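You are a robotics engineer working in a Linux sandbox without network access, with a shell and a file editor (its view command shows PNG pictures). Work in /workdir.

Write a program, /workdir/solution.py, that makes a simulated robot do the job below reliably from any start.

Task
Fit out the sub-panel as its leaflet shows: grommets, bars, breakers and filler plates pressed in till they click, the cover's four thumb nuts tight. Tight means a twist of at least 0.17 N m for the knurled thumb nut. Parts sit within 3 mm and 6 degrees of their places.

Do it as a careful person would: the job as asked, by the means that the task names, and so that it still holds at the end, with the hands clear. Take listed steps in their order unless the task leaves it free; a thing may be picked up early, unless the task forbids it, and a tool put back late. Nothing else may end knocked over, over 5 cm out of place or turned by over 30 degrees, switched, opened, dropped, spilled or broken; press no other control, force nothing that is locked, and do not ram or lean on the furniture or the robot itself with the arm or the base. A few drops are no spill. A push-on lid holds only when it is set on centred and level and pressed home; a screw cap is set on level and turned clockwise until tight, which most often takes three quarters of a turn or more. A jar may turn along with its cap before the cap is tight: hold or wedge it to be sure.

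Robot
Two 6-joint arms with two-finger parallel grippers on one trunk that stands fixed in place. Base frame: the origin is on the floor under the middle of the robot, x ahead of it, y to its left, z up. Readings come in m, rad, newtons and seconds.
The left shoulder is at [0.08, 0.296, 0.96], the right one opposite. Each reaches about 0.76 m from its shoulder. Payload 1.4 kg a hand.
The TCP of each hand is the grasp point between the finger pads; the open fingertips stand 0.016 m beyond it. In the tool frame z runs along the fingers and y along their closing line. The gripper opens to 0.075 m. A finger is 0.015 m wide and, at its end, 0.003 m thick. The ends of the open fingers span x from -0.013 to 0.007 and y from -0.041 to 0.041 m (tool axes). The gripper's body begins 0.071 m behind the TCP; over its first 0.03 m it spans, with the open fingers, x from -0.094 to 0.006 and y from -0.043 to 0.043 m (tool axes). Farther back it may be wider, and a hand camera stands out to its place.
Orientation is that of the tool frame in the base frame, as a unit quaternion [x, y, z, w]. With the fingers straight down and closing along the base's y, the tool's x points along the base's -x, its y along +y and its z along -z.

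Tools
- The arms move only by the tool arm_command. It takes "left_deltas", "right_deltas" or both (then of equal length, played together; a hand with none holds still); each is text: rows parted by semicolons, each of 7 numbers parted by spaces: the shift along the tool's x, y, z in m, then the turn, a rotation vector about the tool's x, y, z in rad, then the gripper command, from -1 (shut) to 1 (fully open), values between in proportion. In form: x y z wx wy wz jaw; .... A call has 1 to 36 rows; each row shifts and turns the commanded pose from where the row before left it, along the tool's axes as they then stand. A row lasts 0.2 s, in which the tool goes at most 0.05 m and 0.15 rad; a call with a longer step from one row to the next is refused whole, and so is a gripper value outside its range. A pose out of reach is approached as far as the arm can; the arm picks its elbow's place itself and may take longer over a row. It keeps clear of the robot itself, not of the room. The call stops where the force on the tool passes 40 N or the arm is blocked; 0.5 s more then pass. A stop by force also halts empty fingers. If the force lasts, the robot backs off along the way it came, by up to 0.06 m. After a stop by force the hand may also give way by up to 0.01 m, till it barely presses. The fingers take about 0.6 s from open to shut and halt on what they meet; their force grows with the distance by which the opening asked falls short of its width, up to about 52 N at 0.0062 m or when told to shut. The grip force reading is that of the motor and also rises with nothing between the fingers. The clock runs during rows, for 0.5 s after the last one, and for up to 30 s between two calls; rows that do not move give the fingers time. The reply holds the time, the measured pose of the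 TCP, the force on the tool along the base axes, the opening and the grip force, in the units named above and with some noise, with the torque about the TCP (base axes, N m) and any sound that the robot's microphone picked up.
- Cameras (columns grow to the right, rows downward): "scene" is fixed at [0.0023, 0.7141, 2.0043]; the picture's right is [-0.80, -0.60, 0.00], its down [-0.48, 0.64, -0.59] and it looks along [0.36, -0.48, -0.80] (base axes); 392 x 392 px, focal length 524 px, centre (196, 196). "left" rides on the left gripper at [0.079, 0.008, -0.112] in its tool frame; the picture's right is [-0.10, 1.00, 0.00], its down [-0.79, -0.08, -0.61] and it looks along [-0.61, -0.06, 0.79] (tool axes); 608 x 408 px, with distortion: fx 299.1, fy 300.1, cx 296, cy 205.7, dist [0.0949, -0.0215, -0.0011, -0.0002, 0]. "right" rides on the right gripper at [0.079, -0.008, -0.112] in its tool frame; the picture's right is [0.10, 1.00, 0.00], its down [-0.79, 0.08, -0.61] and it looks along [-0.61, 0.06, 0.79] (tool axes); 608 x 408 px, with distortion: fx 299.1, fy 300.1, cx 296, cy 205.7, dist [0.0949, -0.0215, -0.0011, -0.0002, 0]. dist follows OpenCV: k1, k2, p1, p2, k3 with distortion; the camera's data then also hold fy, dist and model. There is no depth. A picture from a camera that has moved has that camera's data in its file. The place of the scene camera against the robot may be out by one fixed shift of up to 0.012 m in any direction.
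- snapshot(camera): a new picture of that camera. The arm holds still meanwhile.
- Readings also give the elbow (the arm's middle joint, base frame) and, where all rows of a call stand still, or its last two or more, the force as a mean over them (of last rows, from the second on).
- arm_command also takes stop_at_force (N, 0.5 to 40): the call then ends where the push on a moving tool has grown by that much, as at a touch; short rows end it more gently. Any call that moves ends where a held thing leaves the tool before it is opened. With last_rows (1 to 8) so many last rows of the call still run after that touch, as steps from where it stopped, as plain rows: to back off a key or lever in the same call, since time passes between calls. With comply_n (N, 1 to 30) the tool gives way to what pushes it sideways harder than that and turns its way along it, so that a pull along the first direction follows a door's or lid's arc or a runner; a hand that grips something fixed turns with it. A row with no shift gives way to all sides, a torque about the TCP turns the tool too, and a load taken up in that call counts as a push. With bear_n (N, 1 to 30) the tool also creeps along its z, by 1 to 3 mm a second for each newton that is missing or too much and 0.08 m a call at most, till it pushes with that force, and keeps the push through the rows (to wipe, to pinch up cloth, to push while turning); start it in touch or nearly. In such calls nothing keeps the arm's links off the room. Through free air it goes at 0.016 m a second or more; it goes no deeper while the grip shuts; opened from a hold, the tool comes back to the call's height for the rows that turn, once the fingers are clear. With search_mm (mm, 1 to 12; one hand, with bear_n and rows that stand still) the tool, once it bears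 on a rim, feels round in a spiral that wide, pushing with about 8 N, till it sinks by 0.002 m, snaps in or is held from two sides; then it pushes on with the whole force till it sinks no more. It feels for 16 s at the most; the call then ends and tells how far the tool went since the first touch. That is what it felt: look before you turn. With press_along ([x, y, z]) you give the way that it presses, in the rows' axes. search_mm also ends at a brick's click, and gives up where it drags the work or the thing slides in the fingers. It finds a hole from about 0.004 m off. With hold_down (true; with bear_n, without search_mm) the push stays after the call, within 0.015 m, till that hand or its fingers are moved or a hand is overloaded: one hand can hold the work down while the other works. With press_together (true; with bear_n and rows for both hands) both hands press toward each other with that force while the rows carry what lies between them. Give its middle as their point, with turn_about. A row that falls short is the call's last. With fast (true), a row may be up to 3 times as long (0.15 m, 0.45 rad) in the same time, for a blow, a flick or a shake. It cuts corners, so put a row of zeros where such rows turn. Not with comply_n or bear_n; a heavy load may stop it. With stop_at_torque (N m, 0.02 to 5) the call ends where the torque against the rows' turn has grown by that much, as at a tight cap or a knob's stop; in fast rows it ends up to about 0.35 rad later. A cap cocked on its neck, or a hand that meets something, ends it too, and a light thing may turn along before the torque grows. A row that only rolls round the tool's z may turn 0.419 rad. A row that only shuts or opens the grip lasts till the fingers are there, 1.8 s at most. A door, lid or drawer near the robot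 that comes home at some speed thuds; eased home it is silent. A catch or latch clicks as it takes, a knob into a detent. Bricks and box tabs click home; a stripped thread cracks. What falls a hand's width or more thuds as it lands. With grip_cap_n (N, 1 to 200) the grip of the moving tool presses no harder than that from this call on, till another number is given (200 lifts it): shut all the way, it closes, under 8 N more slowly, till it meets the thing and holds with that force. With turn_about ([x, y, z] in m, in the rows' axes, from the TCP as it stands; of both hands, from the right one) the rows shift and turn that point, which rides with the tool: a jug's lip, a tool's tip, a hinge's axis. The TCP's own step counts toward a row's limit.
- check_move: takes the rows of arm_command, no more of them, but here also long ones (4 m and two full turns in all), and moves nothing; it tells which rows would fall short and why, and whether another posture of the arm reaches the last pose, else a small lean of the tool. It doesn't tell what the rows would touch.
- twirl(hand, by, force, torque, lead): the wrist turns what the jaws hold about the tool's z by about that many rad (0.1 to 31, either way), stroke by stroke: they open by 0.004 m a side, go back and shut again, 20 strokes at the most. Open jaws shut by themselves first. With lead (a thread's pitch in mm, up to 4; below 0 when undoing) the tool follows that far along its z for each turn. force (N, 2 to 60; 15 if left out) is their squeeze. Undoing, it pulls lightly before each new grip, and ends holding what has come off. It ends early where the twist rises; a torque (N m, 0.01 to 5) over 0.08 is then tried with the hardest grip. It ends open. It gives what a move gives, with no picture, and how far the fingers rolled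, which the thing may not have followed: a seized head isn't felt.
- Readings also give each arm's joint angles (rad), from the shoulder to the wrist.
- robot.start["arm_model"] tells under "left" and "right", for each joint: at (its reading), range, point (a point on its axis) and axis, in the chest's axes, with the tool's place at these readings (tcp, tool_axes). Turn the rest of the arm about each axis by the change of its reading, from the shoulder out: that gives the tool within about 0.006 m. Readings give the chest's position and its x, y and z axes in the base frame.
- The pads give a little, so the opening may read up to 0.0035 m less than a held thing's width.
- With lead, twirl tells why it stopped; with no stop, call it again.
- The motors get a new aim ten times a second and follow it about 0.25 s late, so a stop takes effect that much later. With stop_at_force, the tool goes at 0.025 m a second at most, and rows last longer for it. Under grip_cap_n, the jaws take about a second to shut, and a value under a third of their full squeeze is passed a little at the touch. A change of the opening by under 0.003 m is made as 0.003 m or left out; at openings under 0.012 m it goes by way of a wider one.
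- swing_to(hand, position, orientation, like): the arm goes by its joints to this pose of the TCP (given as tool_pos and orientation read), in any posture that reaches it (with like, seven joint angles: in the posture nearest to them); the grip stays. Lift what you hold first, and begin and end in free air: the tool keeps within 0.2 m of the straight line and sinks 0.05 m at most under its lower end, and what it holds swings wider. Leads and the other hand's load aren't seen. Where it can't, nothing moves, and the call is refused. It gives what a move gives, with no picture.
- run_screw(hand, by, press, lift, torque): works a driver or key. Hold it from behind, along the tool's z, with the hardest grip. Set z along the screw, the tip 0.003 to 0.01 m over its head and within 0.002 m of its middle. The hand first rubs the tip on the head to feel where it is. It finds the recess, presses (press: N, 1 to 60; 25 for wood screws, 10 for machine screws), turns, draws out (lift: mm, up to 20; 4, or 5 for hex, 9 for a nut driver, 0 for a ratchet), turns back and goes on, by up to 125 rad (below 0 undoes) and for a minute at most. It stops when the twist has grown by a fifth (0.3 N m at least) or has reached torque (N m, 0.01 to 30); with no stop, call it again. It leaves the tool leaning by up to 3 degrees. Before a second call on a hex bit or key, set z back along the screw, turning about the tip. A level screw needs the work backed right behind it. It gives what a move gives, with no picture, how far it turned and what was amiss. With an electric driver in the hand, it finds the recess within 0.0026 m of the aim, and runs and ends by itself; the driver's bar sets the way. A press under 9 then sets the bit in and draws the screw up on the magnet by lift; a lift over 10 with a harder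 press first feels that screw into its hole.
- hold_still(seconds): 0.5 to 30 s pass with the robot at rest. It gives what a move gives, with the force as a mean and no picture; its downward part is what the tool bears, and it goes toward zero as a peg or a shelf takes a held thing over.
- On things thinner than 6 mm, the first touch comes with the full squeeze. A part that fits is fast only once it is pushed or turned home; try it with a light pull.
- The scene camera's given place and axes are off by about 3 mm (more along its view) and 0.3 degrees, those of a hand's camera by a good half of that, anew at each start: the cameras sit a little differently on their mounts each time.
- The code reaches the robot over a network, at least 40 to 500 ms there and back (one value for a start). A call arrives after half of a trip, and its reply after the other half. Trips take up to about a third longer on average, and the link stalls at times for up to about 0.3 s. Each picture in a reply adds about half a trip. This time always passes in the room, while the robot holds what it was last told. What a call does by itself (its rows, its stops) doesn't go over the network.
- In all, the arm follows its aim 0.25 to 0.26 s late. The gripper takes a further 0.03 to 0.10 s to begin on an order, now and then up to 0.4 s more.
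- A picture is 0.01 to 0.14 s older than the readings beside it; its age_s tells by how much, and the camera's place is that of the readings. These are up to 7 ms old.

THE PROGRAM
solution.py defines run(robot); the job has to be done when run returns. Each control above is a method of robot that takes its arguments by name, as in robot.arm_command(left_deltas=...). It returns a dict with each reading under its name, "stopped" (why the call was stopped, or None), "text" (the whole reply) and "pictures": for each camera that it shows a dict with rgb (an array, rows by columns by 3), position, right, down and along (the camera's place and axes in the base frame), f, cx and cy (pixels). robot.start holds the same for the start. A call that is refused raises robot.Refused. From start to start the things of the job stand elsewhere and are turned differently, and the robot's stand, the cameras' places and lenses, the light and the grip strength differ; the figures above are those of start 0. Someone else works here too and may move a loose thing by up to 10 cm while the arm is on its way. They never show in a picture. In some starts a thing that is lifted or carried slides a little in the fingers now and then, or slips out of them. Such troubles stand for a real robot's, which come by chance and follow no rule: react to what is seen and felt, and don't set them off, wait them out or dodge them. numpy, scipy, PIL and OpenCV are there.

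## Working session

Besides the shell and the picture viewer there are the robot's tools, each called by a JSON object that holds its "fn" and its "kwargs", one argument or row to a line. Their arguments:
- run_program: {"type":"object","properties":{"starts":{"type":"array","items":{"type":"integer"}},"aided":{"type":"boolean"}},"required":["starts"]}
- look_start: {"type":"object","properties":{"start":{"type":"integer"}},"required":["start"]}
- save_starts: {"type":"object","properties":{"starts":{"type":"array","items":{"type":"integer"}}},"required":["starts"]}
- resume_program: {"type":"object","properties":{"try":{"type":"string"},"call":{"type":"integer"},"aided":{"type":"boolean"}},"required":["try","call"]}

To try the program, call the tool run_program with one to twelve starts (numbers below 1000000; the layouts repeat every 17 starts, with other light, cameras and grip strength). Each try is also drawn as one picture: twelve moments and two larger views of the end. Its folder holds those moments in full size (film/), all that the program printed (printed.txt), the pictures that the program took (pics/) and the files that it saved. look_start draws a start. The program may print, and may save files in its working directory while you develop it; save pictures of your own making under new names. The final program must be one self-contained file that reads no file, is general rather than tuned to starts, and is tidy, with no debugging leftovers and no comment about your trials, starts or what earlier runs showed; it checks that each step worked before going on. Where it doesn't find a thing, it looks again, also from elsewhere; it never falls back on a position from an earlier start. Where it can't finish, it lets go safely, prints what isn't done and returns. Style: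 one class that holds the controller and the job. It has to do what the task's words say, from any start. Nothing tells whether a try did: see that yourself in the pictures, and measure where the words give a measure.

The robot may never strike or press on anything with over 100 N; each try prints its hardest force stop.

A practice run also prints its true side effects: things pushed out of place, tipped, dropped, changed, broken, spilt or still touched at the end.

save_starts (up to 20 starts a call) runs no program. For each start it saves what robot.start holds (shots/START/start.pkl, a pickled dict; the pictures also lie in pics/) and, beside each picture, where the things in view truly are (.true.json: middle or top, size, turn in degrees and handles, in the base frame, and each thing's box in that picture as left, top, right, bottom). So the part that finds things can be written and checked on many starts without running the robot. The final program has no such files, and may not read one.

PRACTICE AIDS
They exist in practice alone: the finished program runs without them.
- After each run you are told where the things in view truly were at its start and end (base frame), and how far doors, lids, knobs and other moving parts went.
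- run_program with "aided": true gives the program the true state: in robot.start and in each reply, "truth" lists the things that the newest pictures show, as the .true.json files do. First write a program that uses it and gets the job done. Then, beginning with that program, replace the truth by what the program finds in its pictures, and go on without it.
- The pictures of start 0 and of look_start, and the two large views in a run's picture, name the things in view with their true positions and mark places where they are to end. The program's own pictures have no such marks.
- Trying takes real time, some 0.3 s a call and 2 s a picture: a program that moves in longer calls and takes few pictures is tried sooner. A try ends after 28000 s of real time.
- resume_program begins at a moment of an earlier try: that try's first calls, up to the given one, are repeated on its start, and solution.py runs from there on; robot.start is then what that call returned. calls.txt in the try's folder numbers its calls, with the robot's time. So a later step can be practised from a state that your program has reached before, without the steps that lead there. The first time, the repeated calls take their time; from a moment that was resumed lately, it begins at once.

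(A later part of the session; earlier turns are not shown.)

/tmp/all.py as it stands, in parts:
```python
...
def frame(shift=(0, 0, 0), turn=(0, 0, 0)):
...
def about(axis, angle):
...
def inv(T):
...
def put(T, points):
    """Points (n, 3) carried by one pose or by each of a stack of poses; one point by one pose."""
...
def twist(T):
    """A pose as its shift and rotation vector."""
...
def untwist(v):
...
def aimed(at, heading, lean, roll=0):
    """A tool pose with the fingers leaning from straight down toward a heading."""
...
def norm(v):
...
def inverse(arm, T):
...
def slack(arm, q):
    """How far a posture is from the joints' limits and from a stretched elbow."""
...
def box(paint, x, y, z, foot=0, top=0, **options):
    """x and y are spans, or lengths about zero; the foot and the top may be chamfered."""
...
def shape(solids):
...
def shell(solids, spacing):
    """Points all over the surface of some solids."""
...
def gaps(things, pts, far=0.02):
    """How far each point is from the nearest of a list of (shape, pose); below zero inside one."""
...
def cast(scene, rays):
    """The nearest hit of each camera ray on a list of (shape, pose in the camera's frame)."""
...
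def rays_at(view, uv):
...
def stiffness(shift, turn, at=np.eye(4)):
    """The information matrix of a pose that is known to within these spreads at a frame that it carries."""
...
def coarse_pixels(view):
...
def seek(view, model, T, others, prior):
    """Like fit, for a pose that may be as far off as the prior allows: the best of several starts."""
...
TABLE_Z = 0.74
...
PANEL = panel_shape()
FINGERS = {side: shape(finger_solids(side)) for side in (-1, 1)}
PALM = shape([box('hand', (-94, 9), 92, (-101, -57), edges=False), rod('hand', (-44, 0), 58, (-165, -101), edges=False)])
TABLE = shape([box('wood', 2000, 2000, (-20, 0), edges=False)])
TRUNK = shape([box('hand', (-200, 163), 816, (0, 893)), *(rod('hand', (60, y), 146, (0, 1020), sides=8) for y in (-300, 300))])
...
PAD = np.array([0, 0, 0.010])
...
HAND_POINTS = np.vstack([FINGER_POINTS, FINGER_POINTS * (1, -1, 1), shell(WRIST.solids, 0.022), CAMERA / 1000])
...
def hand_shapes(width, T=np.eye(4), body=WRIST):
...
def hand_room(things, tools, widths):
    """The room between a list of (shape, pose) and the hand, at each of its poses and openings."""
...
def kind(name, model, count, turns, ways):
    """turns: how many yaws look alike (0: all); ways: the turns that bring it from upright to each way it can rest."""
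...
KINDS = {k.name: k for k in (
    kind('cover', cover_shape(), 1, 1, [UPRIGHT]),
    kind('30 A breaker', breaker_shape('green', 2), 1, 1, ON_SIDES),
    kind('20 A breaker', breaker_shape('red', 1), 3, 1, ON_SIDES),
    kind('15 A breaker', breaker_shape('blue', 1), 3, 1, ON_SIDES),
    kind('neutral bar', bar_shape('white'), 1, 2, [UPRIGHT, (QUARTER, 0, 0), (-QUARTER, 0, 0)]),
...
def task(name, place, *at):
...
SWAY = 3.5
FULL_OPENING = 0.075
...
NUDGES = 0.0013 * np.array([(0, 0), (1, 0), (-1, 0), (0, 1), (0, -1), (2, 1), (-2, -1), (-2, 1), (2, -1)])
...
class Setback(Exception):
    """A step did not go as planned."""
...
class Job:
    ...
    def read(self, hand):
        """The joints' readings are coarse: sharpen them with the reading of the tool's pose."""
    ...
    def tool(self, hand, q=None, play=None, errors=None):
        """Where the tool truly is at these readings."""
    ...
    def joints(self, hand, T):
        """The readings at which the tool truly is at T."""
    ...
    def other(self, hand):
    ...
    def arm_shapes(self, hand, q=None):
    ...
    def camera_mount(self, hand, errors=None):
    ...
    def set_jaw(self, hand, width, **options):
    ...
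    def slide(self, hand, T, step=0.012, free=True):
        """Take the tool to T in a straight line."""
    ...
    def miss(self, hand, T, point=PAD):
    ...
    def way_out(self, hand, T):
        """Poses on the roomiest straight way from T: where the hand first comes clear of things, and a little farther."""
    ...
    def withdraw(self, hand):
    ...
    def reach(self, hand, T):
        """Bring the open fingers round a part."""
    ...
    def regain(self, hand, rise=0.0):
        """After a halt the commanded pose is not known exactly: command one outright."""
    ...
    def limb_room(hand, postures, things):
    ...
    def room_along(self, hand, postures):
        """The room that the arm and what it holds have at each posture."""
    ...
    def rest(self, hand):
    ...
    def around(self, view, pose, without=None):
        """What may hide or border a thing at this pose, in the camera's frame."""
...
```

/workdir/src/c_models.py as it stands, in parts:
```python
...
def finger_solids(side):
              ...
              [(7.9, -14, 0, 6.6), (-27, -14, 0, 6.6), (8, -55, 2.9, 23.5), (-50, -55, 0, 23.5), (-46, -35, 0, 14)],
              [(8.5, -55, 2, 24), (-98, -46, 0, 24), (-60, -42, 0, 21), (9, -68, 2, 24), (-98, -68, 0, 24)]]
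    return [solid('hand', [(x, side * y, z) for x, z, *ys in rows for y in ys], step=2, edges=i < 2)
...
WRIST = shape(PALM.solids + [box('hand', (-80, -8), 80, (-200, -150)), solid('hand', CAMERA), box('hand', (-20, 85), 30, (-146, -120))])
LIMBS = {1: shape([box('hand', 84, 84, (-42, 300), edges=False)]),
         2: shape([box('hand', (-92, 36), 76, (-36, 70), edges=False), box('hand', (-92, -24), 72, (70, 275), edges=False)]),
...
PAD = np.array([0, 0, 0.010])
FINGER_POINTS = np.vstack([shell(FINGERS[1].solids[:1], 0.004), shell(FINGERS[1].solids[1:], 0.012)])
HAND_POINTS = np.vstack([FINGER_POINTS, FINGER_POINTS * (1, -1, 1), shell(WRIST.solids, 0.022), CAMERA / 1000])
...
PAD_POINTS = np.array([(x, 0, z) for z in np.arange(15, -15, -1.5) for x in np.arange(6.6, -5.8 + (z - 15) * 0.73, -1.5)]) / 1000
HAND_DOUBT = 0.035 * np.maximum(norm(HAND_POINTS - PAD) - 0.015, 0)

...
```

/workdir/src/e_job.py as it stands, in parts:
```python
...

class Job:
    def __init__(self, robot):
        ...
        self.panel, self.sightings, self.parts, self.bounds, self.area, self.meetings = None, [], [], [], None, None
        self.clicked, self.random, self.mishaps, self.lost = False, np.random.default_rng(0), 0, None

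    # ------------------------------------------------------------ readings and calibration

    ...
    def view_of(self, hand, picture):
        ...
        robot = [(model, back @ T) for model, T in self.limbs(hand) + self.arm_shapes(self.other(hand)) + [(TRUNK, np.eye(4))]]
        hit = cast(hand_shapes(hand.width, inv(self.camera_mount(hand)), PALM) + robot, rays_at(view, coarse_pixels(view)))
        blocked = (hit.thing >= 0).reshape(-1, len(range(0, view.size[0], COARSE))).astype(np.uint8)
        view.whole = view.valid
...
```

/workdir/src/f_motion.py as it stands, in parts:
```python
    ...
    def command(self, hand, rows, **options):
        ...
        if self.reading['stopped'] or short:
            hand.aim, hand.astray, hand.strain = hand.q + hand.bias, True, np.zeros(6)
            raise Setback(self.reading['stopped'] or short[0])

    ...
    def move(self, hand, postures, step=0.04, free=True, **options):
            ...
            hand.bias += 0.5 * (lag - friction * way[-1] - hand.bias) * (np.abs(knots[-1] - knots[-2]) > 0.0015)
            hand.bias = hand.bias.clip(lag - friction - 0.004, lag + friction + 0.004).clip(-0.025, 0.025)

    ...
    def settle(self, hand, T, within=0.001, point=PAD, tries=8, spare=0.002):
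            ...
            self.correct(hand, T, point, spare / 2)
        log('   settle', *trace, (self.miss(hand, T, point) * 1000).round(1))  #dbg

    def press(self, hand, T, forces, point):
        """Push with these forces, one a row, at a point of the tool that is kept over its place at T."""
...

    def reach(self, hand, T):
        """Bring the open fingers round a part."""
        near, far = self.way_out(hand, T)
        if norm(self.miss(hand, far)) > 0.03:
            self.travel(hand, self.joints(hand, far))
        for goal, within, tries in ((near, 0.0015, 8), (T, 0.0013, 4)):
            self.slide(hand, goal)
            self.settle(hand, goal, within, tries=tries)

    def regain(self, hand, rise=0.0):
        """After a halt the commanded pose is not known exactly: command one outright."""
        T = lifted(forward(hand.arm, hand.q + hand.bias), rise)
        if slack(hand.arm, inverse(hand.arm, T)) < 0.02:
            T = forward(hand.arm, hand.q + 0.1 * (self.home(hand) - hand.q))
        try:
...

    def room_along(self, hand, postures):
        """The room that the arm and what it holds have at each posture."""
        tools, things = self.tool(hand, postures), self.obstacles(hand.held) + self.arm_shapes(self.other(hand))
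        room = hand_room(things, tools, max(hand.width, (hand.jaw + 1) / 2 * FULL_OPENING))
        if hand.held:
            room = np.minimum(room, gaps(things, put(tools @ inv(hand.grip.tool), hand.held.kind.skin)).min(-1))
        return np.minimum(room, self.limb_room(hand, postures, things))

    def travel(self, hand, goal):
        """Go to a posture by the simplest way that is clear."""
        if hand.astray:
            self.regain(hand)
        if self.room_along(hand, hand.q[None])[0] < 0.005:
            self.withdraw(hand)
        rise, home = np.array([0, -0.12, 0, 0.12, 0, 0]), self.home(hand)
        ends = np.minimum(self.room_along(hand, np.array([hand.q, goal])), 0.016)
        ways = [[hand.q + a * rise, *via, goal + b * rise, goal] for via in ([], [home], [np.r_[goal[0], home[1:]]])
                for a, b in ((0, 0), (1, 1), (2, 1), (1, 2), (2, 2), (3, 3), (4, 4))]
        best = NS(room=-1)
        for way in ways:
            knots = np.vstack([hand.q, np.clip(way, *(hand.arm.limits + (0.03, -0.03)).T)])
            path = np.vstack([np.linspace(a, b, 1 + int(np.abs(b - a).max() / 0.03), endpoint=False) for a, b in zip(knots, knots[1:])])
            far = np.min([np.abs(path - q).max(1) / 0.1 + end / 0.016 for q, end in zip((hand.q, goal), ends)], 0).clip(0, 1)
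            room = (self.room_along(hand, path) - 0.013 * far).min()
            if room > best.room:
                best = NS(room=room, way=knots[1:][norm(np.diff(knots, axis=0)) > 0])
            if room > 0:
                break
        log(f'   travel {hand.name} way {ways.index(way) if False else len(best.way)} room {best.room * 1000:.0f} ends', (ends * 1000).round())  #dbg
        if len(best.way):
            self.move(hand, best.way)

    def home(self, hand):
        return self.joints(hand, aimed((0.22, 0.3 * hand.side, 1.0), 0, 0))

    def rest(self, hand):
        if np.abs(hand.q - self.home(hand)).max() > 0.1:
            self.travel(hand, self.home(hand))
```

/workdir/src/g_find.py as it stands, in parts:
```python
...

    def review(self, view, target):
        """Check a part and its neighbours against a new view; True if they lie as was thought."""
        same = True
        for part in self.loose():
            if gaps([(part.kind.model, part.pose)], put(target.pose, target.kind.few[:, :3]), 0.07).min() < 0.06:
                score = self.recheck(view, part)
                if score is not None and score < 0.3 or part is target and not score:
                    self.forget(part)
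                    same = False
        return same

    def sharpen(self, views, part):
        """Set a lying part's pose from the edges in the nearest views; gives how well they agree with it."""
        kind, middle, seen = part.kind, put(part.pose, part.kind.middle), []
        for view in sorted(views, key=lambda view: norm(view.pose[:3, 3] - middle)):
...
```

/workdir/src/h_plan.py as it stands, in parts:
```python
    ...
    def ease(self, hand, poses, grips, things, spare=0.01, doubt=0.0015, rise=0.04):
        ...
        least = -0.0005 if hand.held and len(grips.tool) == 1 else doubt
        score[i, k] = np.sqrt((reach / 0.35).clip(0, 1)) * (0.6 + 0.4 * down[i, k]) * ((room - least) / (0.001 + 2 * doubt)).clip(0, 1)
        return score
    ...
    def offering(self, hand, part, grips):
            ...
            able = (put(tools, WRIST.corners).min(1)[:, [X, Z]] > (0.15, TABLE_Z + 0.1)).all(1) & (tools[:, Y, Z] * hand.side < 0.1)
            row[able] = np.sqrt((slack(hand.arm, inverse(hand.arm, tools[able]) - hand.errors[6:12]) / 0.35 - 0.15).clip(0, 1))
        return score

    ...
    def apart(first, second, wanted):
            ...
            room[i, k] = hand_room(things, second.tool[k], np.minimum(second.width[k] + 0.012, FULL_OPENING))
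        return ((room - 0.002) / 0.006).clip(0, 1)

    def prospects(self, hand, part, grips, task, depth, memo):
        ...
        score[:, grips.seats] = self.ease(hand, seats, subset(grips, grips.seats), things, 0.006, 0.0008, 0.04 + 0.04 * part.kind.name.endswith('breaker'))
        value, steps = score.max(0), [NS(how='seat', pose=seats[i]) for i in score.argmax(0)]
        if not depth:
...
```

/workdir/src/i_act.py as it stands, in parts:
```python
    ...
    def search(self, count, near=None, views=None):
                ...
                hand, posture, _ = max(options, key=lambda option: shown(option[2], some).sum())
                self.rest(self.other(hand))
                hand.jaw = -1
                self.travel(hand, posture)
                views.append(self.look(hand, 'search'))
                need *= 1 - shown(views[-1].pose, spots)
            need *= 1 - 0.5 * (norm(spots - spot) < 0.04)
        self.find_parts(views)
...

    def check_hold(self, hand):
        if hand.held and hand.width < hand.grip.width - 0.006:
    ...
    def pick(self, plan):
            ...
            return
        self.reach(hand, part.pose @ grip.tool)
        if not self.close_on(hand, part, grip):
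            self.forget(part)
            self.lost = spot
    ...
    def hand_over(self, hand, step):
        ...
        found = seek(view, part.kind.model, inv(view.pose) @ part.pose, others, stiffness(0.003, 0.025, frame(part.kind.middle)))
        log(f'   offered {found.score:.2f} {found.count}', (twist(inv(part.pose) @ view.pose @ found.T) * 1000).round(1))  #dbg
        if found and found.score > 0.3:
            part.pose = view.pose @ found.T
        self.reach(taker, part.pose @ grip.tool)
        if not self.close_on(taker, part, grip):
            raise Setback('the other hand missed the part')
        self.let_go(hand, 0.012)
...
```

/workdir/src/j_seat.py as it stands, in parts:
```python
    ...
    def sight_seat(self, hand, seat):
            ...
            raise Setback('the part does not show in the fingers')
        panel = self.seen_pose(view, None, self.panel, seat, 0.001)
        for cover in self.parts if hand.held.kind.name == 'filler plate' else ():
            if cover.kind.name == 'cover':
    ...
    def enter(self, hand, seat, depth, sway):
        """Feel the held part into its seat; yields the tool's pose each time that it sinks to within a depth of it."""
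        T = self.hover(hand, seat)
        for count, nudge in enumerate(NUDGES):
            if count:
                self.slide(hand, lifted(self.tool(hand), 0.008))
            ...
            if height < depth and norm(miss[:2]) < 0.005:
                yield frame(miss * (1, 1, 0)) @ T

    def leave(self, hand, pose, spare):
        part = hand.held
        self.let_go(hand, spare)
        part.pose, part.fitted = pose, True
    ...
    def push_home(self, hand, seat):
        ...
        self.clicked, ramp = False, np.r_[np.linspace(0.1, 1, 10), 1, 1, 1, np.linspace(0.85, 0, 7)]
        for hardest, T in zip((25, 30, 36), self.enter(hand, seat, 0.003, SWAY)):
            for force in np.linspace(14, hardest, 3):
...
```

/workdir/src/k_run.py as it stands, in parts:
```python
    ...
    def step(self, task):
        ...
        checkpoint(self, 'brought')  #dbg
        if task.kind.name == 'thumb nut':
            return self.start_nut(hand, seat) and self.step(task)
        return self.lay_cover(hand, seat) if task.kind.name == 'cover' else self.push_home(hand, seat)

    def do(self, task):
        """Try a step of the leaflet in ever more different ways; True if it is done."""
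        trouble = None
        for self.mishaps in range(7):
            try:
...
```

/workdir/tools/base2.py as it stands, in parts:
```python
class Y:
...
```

```bash
cd /workdir/tools && cat > h5.py <<'E'
from dev import *
H=[v for v in pickle.load(open('/tmp/held.pkl','rb')) if 'breaker' in v.name]
res={}
for v in H:
    opened(v); b=inv(v.pose); _,tool,w,_=v.h; model=KINDS[v.name].model; pose=v.parts[v.i][1]
    others=hand_shapes(w,b@tool,PALM)+[(PANEL,b@v.panel)]+[(KINDS[n].model,b@T) for j,(n,T) in enumerate(v.parts) if j!=v.i and norm(T[:3,3]-pose[:3,3])<0.15]
    at=inv(pose)@tool@frame(PAD); m=[]
    for F in (np.eye(4),about(Z,np.pi)):
        f=seek(v,model,b@pose@F,others,stiffness((0.002,0.0004,0.002),(0.01,0.02,0.01),F@at))
        m.append((f.good-0.35).sum() if f else np.nan)
    bad=v.run.endswith('35') and v.k>=66
    res.setdefault((v.tag,bad),[]).append(round(m[1]-m[0]))
for k,r in res.items(): print(k,sorted(r))
E
python3 h5.py
```

```text
('held', False) [-107, -81, -50, -46, -43, -42, -42, -41, -37, -35, -33, -33, -32, -32, -32, -31, -28, -26, -25, -23, -16, -16, -13, -12, -12, -12, -11, -10, -10, -10, -10, -10, -9, -8, -7, -7, -7, -6, -6, -6, -6, -5, -1, 0, 2, 6, 8]
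('taken', False) [-115, -97, -67, -64, -63, -50, -45, -43, -42, -42, -40, -39, -39, -38, -35, -32, -29, -28, -26, -25, -24, -18, -16, -16, -15, -11, -8, -4, 2, 13]
('hover', False) [-107, -101, -99, -98, -67, -65, -59, -58, -51, -50, -50, -47, -43, -43, -43, -42, -42, -42, -42, -41, -40, -40, -39, -38, -38, -37, -37, -37, -37, -37, -36, -36, -36, -35, -35, -35, -35, -35, -35, -34, -34, -34, -34, -34, -33, -33, -32, -32, -32, -31, -31, -30, -30, -29, -29, -29, -28, -28, -28, -27, -27, -27, -26, -25, -24, -24, -20, -17, -17, -16, -16, -16, -15, -15, -15, -14, -14, -14, -14, -13, -13, -13, -13, -12, -12, -12, -12, -11, -11, -10, -10, -10, -9, -9, -7, -7, -3]
('taken', True) [7]
('hover', True) [8, 9, 10, 10, 12, 14, 14, 14, 16, 16, 16, 16, 17, 17, 17, 18, 19, 19, 19, 20, 23]
```

```bash
cd /workdir && cp -r src src_bak_0930 && cat tools/ed.py && sed -n '/^def shell/,/^def cast/p' src/b_vision.py && cat tools/dry.py
```

```text
import glob
def path(k): return glob.glob(f'/workdir/src/{k}_*.py')[0]
def sub(k,a,b,n=1):
    f=path(k); s=open(f).read(); assert a in s,(f,a); open(f,'w').write(s.replace(a,b,n))
def cut(k,a,b,new):
    f=path(k); s=open(f).read(); i=s.index(a); j=s.index(b,i+1) if b else len(s); open(f,'w').write(s[:i]+new+s[j:])
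def shell(solids, spacing):
    """Points all over the surface of some solids."""
    pts = [s.pts for s in solids]
    for corners in np.vstack([s.faces for s in solids]):
        n = int(np.ceil(2 * norm(corners - np.roll(corners, 1, 0)).max() / spacing))
        share = grid(np.arange(n + 1), np.arange(n + 1)) / n
        pts.append(corners[0] + share[share.sum(1) <= 1] @ (corners[1:] - corners[0]))
    pts = np.vstack(pts)
    return pts[np.unique(np.round(pts / spacing), axis=0, return_index=True)[1]]


def gaps(things, pts, far=0.02):
    """How far each point is from the nearest of a list of (shape, pose); below zero inside one."""
    flat = np.ascontiguousarray(pts.reshape(-1, 3).T)
    out, low, high = np.full(flat.shape[1], far), flat.min(1, initial=9) - far, flat.max(1, initial=-9) + far
    for model, T in things:
        corners = put(T, model.corners)
        if (corners.min(0) < high).all() and (corners.max(0) > low).all():
            local = T[:3, :3].T @ (flat - T[:3, 3:])
            near = np.flatnonzero((np.abs(local - model.corners.mean(0)[:, None]) < (model.high - model.low)[:, None] / 2 + far).all(0))
            local = local[:, near]
            for s in model.solids if len(near) else ():
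                if s.high[Z] - s.low[Z] > 4e-4:
                    out[near] = np.minimum(out[near], (s.planes[:, :3] @ local + s.planes[:, 3:]).max(0))
    return out.reshape(pts.shape[:-1])


def cast(scene, rays):
from dev import *
import resource
import dev; vars(dev)['seek']=lambda *a,**k:NS(score=0,count=0,T=np.eye(4))
class Dry(Job):
    def note(s,t): s.trace.append(t)
    def send(s,hand,aims,**o):
        aims=np.array(aims); sl=slack(hand.arm,aims)
        hand.aim=aims[-1].copy(); hand.q=hand.aim.copy()
        if not hand.held: hand.width=(hand.jaw+1)/2*FULL_OPENING
        s.carry()
    def move(s,hand,postures,step=0.04,free=True,**o):
        k=np.vstack([hand.q,postures]); path=np.vstack([np.linspace(a,b,2+int(np.abs(b-a).max()/0.05)) for a,b in zip(k,k[1:])])
        who=[f.f_code.co_name for f in (sys._getframe(i) for i in range(1,5))]
        if who[0]=='travel':
            r=s.room_along(hand,path).min()
            if r<0.002: s.note('[%s room %.0f]'%(who[1],r*1000))
        sl=slack(hand.arm,path).min()
        if sl<-0.02: s.note('[%s/%s slack %.2f]'%(who[1],who[2],sl))
        s.send(hand,[k[-1]])
    def settle(s,hand,T,*a,**k): hand.q=s.joints(hand,T); hand.aim=hand.q.copy(); s.carry()
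    def look(s,hand,tag=''): s.carry(); return NS(pose=s.tool(hand)@s.camera_mount(hand))
    def review(s,*a): return True
    def identify(s,*a): return False
    def recheck(s,*a): return 1
    def seen_pose(s,view,thing,pose,*a): return pose
    def search(s,*a,**k): pass
    def fit_held(s,view,hand): return True
    def close_on(s,hand,part,grip):
        hand.held,hand.grip=part,NS(**vars(grip)); hand.width=grip.width; hand.jaw=-1; r=s.random.normal(size=3)
        hand.grip.tool=grip.tool@frame(PAD)@frame((r[0]*0.001,0,r[1]*0.001),(0,r[2]*0.03,0))@frame(-PAD); s.carry(); return True
    def pick(s,plan): s.note('%s%02d'%(plan.hand.name[0],plan.value*99)); Job.pick(s,plan)
    def hand_over(s,hand,step): s.note('h'); Job.hand_over(s,hand,step)
    def stand(s,hand,step): s.note('s'); Job.stand(s,hand,step)
    def put_down(s,*a): s.note('P'); Job.put_down(s,*a)
    def push_home(s,hand,seat):
        T=s.hover(hand,seat); s.slide(hand,T); s.leave(hand,s.panel@seat,0.005); return True
    lay_cover=push_home
    def start_nut(s,hand,seat): return s.push_home(hand,seat)
    def wind(s,nut):
        a=s.best_arc(nut); s.note('a%d/%.0f'%(len(a.tools)*3,np.degrees(np.arccos(-a.tools[0,Z,Z])))); s.rest(s.other(a.hand)); a.hand.jaw=0
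        s.travel(a.hand,s.joints(a.hand,lifted(a.tools[0],0.04))); return True
def loaded(s,cls=Dry):
    J=cls(NS(start=records(sorted(glob.glob(f'/workdir/runs/03[47]_start{s}'))[-1].split('/')[-1],'files')[0][2],Refused=KeyError)); J.panel,E,P=pickle.load(open(f'/workdir/data/lay_{s}.pkl','rb'))
    for h,e in zip(J.hands,E): h.errors=e; h.q=J.home(h); h.aim=h.q.copy()
    J.parts=[NS(kind=KINDS[n],pose=T,fitted=False) for n,T in P]; J.bounds=[(BACKDROP,J.panel)]; J.lay_out(); J.trace=[]
    return J
def dry(s,tasks=range(19)):
    J=loaded(s); line=[]; t=time.process_time()
    for i,tk in enumerate(LEAFLET):
        J.trace=[]; c=[p for p in J.loose() if p.kind is tk.kind]
        if not c: J.parts.append(NS(kind=tk.kind,pose=J.panel@tk.seat,fitted=True)); line.append('%d:--'%i); continue
        try:
            if i not in tasks: raise StopIteration
            J.step(tk)
        except (Setback,StopIteration) as e:
            c=[J.holder().held] if J.holder() else c
            if i in tasks: J.note('FAIL(%s %s)'%(str(e)[:12],[put(p.pose,p.kind.middle).round(2)[:2].tolist() for p in c]))
            c[0].pose,c[0].fitted=J.panel@tk.seat,True
            for h in J.hands: h.held=None; h.q=J.home(h); h.aim=h.q.copy()
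        if i in tasks: line.append('%d:%s'%(i,''.join(J.trace)))
    print(s,'%.0fs %dMB'%(time.process_time()-t,resource.getrusage(0).ru_maxrss//1000),*line,flush=True)
if __name__=='__main__':
    for s in eval(sys.argv[1]): dry(s,eval(sys.argv[2]) if len(sys.argv)>2 else range(19))
```

```bash
cd /workdir && diff -rq src src_bak_0930
cd tools && cat > /tmp/e.py <<'E'
from ed import *
# finger hull
sub('c',"""              [(8.5, -55, 2, 24), (-98, -46, 0, 24), (-60, -42, 0, 21), (9, -68, 2, 24), (-98, -68, 0, 24)]]""",
"""              [(8.5, -55, 2, 24), (-98, -46, 0, 24), (-60, -42, 0, 21), (9, -68, 2, 24), (-98, -68, 0, 24)],
              [(-5.7, 15, 0, 2.2), (-27, -14, 0, 6.6), (-32.6, -14, 0, 7.5), (-46, -35, 0, 14), (-52, -35, 0, 14)]]""")
sub('c',"""FINGER_POINTS = np.vstack([shell(FINGERS[1].solids[:1], 0.004), shell(FINGERS[1].solids[1:], 0.012)])""",
"""FINGER_POINTS = np.vstack([shell(FINGERS[1].solids[::3], 0.004), shell(FINGERS[1].solids[1:3], 0.012)])""")
sub('c',"""LIMBS = {1:""","""BULK = shape([box('hand', (-112, 24), 130, (-245, -50), edges=False)])
LIMBS = {1:""")
# mask
sub('e',"""        hit = cast(hand_shapes(hand.width, inv(self.camera_mount(hand)), PALM) + robot, rays_at(view, coarse_pixels(view)))
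        blocked = (hit.thing >= 0)""","""        robot += hand_shapes(hand.width, inv(self.camera_mount(hand)), PALM)
        hit = cast([(TABLE, back @ frame((0, 0, TABLE_Z)))] + robot, rays_at(view, coarse_pixels(view)))
        blocked = (hit.thing > 0)""")
sub('e',"""        self.clicked, self.random, self.mishaps, self.lost = False, np.random.default_rng(0), 0, None
""","""        self.clicked, self.random, self.mishaps, self.lost = False, np.random.default_rng(0), 0, None
        self.doubts, self.failures = [], []
""")
sub('e',"""class Job:""","""class NoRoom(Setback):
    \"\"\"No clear way leads to a posture; the arm has not moved.\"\"\"


class Job:""")
# stops
sub('f',"""            hand.aim, hand.astray, hand.strain = hand.q + hand.bias, True, np.zeros(6)
            raise""","""            for each in self.hands if self.reading['stopped'] else [hand]:
                each.aim, each.astray, each.strain = each.q + each.bias, True, np.zeros(6)
            raise""")
sub('f',".clip(-0.025, 0.025)",".clip(-0.035, 0.035)")
sub('f',"""        \"\"\"Correct till a point of the tool is where it should be.\"\"\"""","""        \"\"\"Correct till a point of the tool is where it should be; gives how far it stays off.\"\"\"""")
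sub('f',"""        log('   settle', *trace, (self.miss(hand, T, point) * 1000).round(1))  #dbg
""","""        log('   settle', *trace, (self.miss(hand, T, point) * 1000).round(1))  #dbg
        return norm(self.miss(hand, T, point))
""")
cut('f',"    def reach(self","    def regain(",'''    def reach(self, hand, T):
        """Bring the open fingers round a part; False if they do not get there."""
        near, far = self.way_out(hand, T)
        if norm(self.miss(hand, far)) > 0.03:
            self.travel(hand, self.joints(hand, far))
        for _ in range(2):
            self.slide(hand, near)
            if self.settle(hand, near, 0.0015) < 0.004:
                self.slide(hand, T)
                return self.settle(hand, T, 0.0013, tries=4) < 0.005
            self.regain(hand, 0.003)
        return False

''')
cut('f',"    def room_along(","    def rest(",'''    def room_along(self, hand, postures):
        """The room that the arm and what it holds have at each posture."""
        tools, things = self.tool(hand, postures), self.obstacles(hand.held) + self.arm_shapes(self.other(hand))
        room = hand_room(things, tools, max(hand.width, (hand.jaw + 1) / 2 * FULL_OPENING))
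        if hand.held:
            room = np.minimum(room, gaps(things, put(tools @ inv(hand.grip.tool), hand.held.kind.skin)).min(-1))
        bulk = gaps([(BULK, self.tool(self.other(hand)))], put(tools, BULK_POINTS), 0.1).min(-1) - 0.06
        return np.min([room, np.maximum(bulk, bulk / 10 + 0.004), self.limb_room(hand, postures, things)], 0)

    def ways(self, hand, goal):
        """Lists of postures that end at a goal, the simplest first."""
        rise, home = np.array([0, -0.12, 0, 0.12, 0, 0]), self.home(hand)
        for via in ([], [np.r_[goal[0], home[1:]]], [home]):
            for a, b in ((0, 0), (1, 1), (2, 1), (1, 2), (2, 2), (3, 3), (4, 4)):
                yield [hand.q + a * rise, *via, goal + b * rise, goal]
        for spread in np.linspace(0.1, 0.5, 40):
            shares = self.random.uniform(0, 0.6, (2, 6))
            yield [*(hand.q, goal) + shares * (home - (hand.q, goal)) + self.random.normal(0, spread / 2, (2, 6)), goal]

    def travel(self, hand, goal):
        """Go to a posture by the simplest way that is clear."""
        if hand.astray:
            self.regain(hand)
        if self.room_along(hand, hand.q[None])[0] < 0.005:
            self.withdraw(hand)
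        ends, best = np.minimum(self.room_along(hand, np.array([hand.q, goal])), 0.016), NS(margin=-1)
        for count, way in enumerate(self.ways(hand, goal)):
            knots = np.vstack([hand.q, np.clip(way, *(hand.arm.limits + (0.03, -0.03)).T)])
            path = np.vstack([np.linspace(a, b, 1 + int(np.abs(b - a).max() / 0.03), endpoint=False) for a, b in zip(knots, knots[1:])])
            need = np.min([0.13 * np.abs(path - q).max(1) + 0.8 * end - 0.001 for q, end in zip((hand.q, goal), ends)], 0).clip(max=0.013)
            room = np.minimum(self.room_along(hand, path), (slack(hand.arm, path) + 0.1) / 5)
            if (room - need).min() > best.margin:
                best = NS(margin=(room - need).min(), way=knots[1:][norm(np.diff(knots, axis=0)) > 0], touch=(room - need.clip(max=0.002)).min())
            if best.margin > -0.0001 * max(0, count - 20):
                break
        log(f'   travel {hand.name} way {count} room {best.margin * 1000:.0f} ends', (ends * 1000).round())  #dbg
        if best.touch < -0.001 or ends[1] < -0.002:
            raise NoRoom('there is no clear way')
        if len(best.way):
            self.move(hand, best.way)

    def home(self, hand):
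        return self.joints(hand, aimed((0.2, 0.38 * hand.side, 1.0), 0.5 * hand.side, 0))

''')
sub('c',"HAND_DOUBT =","BULK_POINTS = np.array([(-0.044, 0, z) for z in (-0.11, -0.165, -0.2)])\nHAND_DOUBT =")
# hand-over planning
sub('h',"""            row[able] = np.sqrt((slack(hand.arm, inverse(hand.arm, tools[able]) - hand.errors[6:12]) / 0.35 - 0.15).clip(0, 1))
""","""            postures = inverse(hand.arm, tools[able]) - hand.errors[6:12]
            ease = np.sqrt((slack(hand.arm, postures) / 0.35 - 0.15).clip(0, 1))
            ease[ease > 0] *= (self.limb_room(hand, postures[ease > 0], [(TRUNK, np.eye(4))]) / 0.015).clip(0, 1)
            row[able] = ease
""")
sub('h',"""        return ((room - 0.002) / 0.006).clip(0, 1)
""","""        spread = norm(put(first.tool, BULK_POINTS[0])[:, None] - put(second.tool, BULK_POINTS[0]))
        return ((room - 0.002) / 0.006).clip(0, 1) * ((spread - 0.1) / 0.07).clip(0.1, 1)
""")
sub('h',"""        value, steps = score.max(0), [NS(how='seat'""","""        for failure in self.failures:
            score *= 1 - 0.75 * np.exp(-(norm(twist(inv(failure) @ seats[:, None] @ grips.tool)[..., 3:]) / 0.3) ** 2)
        value, steps = score.max(0), [NS(how='seat'""")
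sub('h',"""        score[i, k] = np.sqrt((reach / 0.35).clip(0, 1)) * (0.6 + 0.4 * down[i, k]) * ((room - least) / (0.001 + 2 * doubt)).clip(0, 1)""",
"""        roomy = np.interp(room - least, (0, 0.001 + 2 * doubt, 0.008), (0, 0.85, 1))
        score[i, k] = np.sqrt((reach / 0.35).clip(0, 1)) * (0.6 + 0.4 * down[i, k]) * roomy""")
# review
cut('g',"    def review(","    def sharpen(",'''    def review(self, view, target):
        """Check a part and its neighbours against a new view, unless two searches have borne them out; True if they lie as was thought."""
        same = True
        for part in self.loose():
            if gaps([(part.kind.model, part.pose)], put(target.pose, target.kind.few[:, :3]), 0.07).min() < 0.06:
                score, middle = self.recheck(view, part), put(part.pose, part.kind.middle)
                doubtful = score is not None and score < 0.3 or part is target and not score
                if doubtful and sum(norm(middle - spot) < 0.005 for spot in self.doubts) < 2:
                    self.doubts.append(middle)
                    self.forget(part)
                    same = False
        return same

''')
# search tolerates a blocked way
sub('i',"""                self.rest(self.other(hand))
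                hand.jaw = -1
                self.travel(hand, posture)
                views.append(self.look(hand, 'search'))
                need *= 1 - shown(views[-1].pose, spots)
""","""                with suppress(NoRoom):
                    self.rest(self.other(hand))
                    hand.jaw = -1
                    self.travel(hand, posture)
                    views.append(self.look(hand, 'search'))
                    need *= 1 - shown(views[-1].pose, spots)
""")
cut('i',"    def fit_held(","    def check_hold(",'''    def held_pose(self, view, hand, tool, shift, turn):
        """Fit the held part to a view, from a grip and with so much sliding and turning between the pads."""
        part, mount = hand.held, self.camera_mount(hand)
        others = hand_shapes(hand.width, inv(mount), PALM) + self.around(view, part.pose, part)
        prior = stiffness((shift, 0.0004, shift), (0.01, turn, 0.01), tool @ frame(PAD))
        return seek(view, part.kind.model, inv(tool @ mount), others, prior)

    def fit_held(self, view, hand):
        """See how a part sits in the fingers. Depth is hard to judge, so it takes strong signs to believe that it has slid."""
        mount, best = self.camera_mount(hand), None
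        for spreads in ((0.0005, 0.04) if hand.grip.seen else (0.0015, 0.012), (0.005, 0.02), (0.007, 0.25)):
            found = self.held_pose(view, hand, hand.grip.tool, *spreads)
            if found:  #dbg
                log(f'   held {found.score:.2f} {found.count}', (twist(inv(hand.grip.tool @ frame(PAD)) @ inv(mount @ found.T) @ frame(PAD)) * 1000).round(1))  #dbg
            if found and found.score > (best.score + 0.1 if best else 0.3):
                best = found
            if best and best.score > 0.5:
                break
        if best:
            hand.grip.tool, hand.grip.seen = inv(mount @ best.T), hand.grip.seen or best.score > 0.4
            self.carry()
        return bool(best)

    def check_ends(self, view, hand):
        """A breaker's ends look much alike from afar: make sure that the held one is the right way round."""
        tools = about(Z, np.array([0, np.pi])) @ hand.grip.tool
        fits = [self.held_pose(view, hand, tool, 0.002, 0.02) for tool in tools]
        log('   ends', [round((found.good - 0.35).sum()) for found in fits if found])  #dbg
        if all(fits) and (fits[1].good - 0.35).sum() > (fits[0].good - 0.35).sum() + 5:
            hand.grip.tool, hand.grip.seen = tools[1], False
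            self.carry()
            raise Setback('the breaker is held end for end')

    # ------------------------------------------------------------ taking, handing over and standing a part

    def take(self, hand, part, grip):
        """Bring the fingers round a part and shut them; if they miss it, they open and withdraw."""
        pad = grip.tool @ frame(PAD)
        if self.reach(hand, part.pose @ grip.tool):
            off = twist(inv(part.pose @ pad) @ self.tool(hand) @ frame(PAD)) * (1, 0, 1, 0, 1, 0)
            self.set_jaw(hand, 0, grip_cap_n=200)
            log(f'   closed {hand.width * 1000:.1f} of {grip.width * 1000:.1f}', self.reading[hand.name + '_grip_force'])  #dbg
            if -0.0045 < hand.width - grip.width < 0.002:
                hand.held, hand.grip = part, NS(**{**vars(grip), 'tool': pad @ untwist(off) @ frame(-PAD), 'seen': False})
                return True
            self.set_jaw(hand, grip.width + 0.012)
        self.withdraw(hand)
        return False

''')
sub('i',"""        self.reach(hand, part.pose @ grip.tool)
        if not self.close_on(hand, part, grip):
""","""        if not self.take(hand, part, grip):
""")
sub('i',"""        self.reach(taker, part.pose @ grip.tool)
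        if not self.close_on(taker, part, grip):
""","""        if not self.take(taker, part, grip):
""")
sub('i',"""        log(f'   offered {found.score:.2f} {found.count}',""","""        if found: log(f'   offered {found.score:.2f} {found.count}',""")
# seating
sub('j',"""        panel = self.seen_pose(view, None, self.panel, seat, 0.001)
""","""        if hand.held.kind.name.endswith('breaker'):
            self.check_ends(view, hand)
        panel = self.seen_pose(view, None, self.panel, seat, 0.001)
""")
sub('j',"""        T = self.hover(hand, seat)
        for count, nudge in enumerate(NUDGES):
""","""        T, deflections = self.hover(hand, seat), 0
        for count, nudge in enumerate(NUDGES):
""")
sub('j',"""                yield frame(miss * (1, 1, 0)) @ T
""","""                yield frame(miss * (1, 1, 0)) @ T
            deflections += norm((miss - self.panel[:3, :2] @ nudge)[:2]) > 0.0045
            if deflections > 2:
                break
""")
sub('j',"""        for hardest, T in zip((25, 30, 36), self.enter(hand, seat, 0.003, SWAY)):""",
"""        depth = {'grommet': 0.006, 'filler plate': 0.003}.get(hand.held.kind.name, 0.004)
        for hardest, T in zip((25, 30, 36), self.enter(hand, seat, depth, SWAY)):""")
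sub('k',"""        if task.kind.name == 'thumb nut':
            return self.start_nut(hand, seat) and self.step(task)
        return self.lay_cover(hand, seat) if task.kind.name == 'cover' else self.push_home(hand, seat)
""","""        if {'thumb nut': self.start_nut, 'cover': self.lay_cover}.get(task.kind.name, self.push_home)(hand, seat):
            return task.kind.name != 'thumb nut' or self.step(task)
        self.failures.append(self.panel @ seat @ hand.grip.tool)
        return False
""")
sub('k',"""        trouble = None
        for self.mishaps""","""        trouble, self.failures = None, []
        for self.mishaps""")
E
PYTHONPATH=. python3 /tmp/e.py && python3 - <<'E'
s=open('dry.py').read()
a=s.index("    def close_on"); b=s.index("    def pick(")
s=s[:a]+'''    def check_ends(s,*a): pass
    def take(s,hand,part,grip):
        s.reach(hand,part.pose@grip.tool)
        hand.held,hand.grip=part,NS(**vars(grip),seen=False); hand.width=grip.width; hand.jaw=-1; r=s.random.normal(size=3)
        hand.grip.tool=grip.tool@frame(PAD)@frame((r[0]*0.001,0,r[1]*0.001),(0,r[2]*0.02,0))@frame(-PAD); s.carry(); return True
'''+s[b:]
s=s.replace("hand.aim=hand.q.copy(); s.carry()\n    def look","hand.aim=hand.q.copy(); s.carry(); return 0\n    def look")
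open('dry.py','w').write(s)
E
./r <<'E'
print(len(HAND_POINTS))
for s in (29,30,31,32,33):
    run=f'037_start{s}'; J=state(run,states(run)[0]); print(s,{k.name:J.missing(k) for k in KINDS.values() if J.missing(k)})
    pickle.dump((J.panel,[h.errors for h in J.hands],[(p.kind.name,p.pose) for p in J.parts]),open(f'/workdir/data/lay_{s}.pkl','wb'))
E
cat par
```

```text
891
29 {}
30 {}
31 {'ground bar': 1}
32 {}
33 {}
#!/bin/bash
# par script listA listB [args]
export OMP_NUM_THREADS=1 OPENBLAS_NUM_THREADS=1; cd /workdir/tools
timeout 560 python3 -u $1 "$2" $4 $5 > /tmp/a.txt 2>&1 & timeout 560 python3 -u $1 "$3" $4 $5 > /tmp/b.txt 2>&1; wait; cat /tmp/a.txt /tmp/b.txt
```

```bash
cd /workdir; wc src/*.py; ls tools
```

```text
   170    933   6215 src/a_geom.py
   313   2523  18771 src/b_vision.py
    85    811   5473 src/c_models.py
   156   1224   8906 src/d_parts.py
   166   1010   9009 src/e_job.py
   217   1486  12865 src/f_motion.py
   181   1316  11195 src/g_find.py
   137   1050   9402 src/h_plan.py
   308   1836  16868 src/i_act.py
   210   1288  11470 src/j_seat.py
    83    351   3504 src/k_run.py
  2026  13828 113678 total
a1.py
arm.py
ba.py
ba2.py
base.py
base2.py
build.py
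cal3.py
cal4.py
calfit.py
crop.py
d1.py
d10.py
d2.py
d3.py
d4.py
d5.py
d6.py
d7.py
d8.py
d9.py
dbg.py
dev.py
dry.py
ed.py
exp.py
full.py
h1.py
h2.py
h3.py
h4.py
h5.py
hm.py
hm2.py
hm3.py
hm4.py
hm5.py
k1.py
k2.py
k3.py
k4.py
kin.py
lg
mont.py
p1.py
p2.py
p3.py
p4.py
panel_new.py
par
pm.py
prof
r
res.py
seg
sg
show.py
stats.py
t1.py
t10.py
t11.py
t12.py
t2.py
t3.py
t4.py
t5.py
t6.py
t7.py
t8.py
t9.py
tr.py
tune.py
vis.py
x1.py
x2.py
x3.py
```

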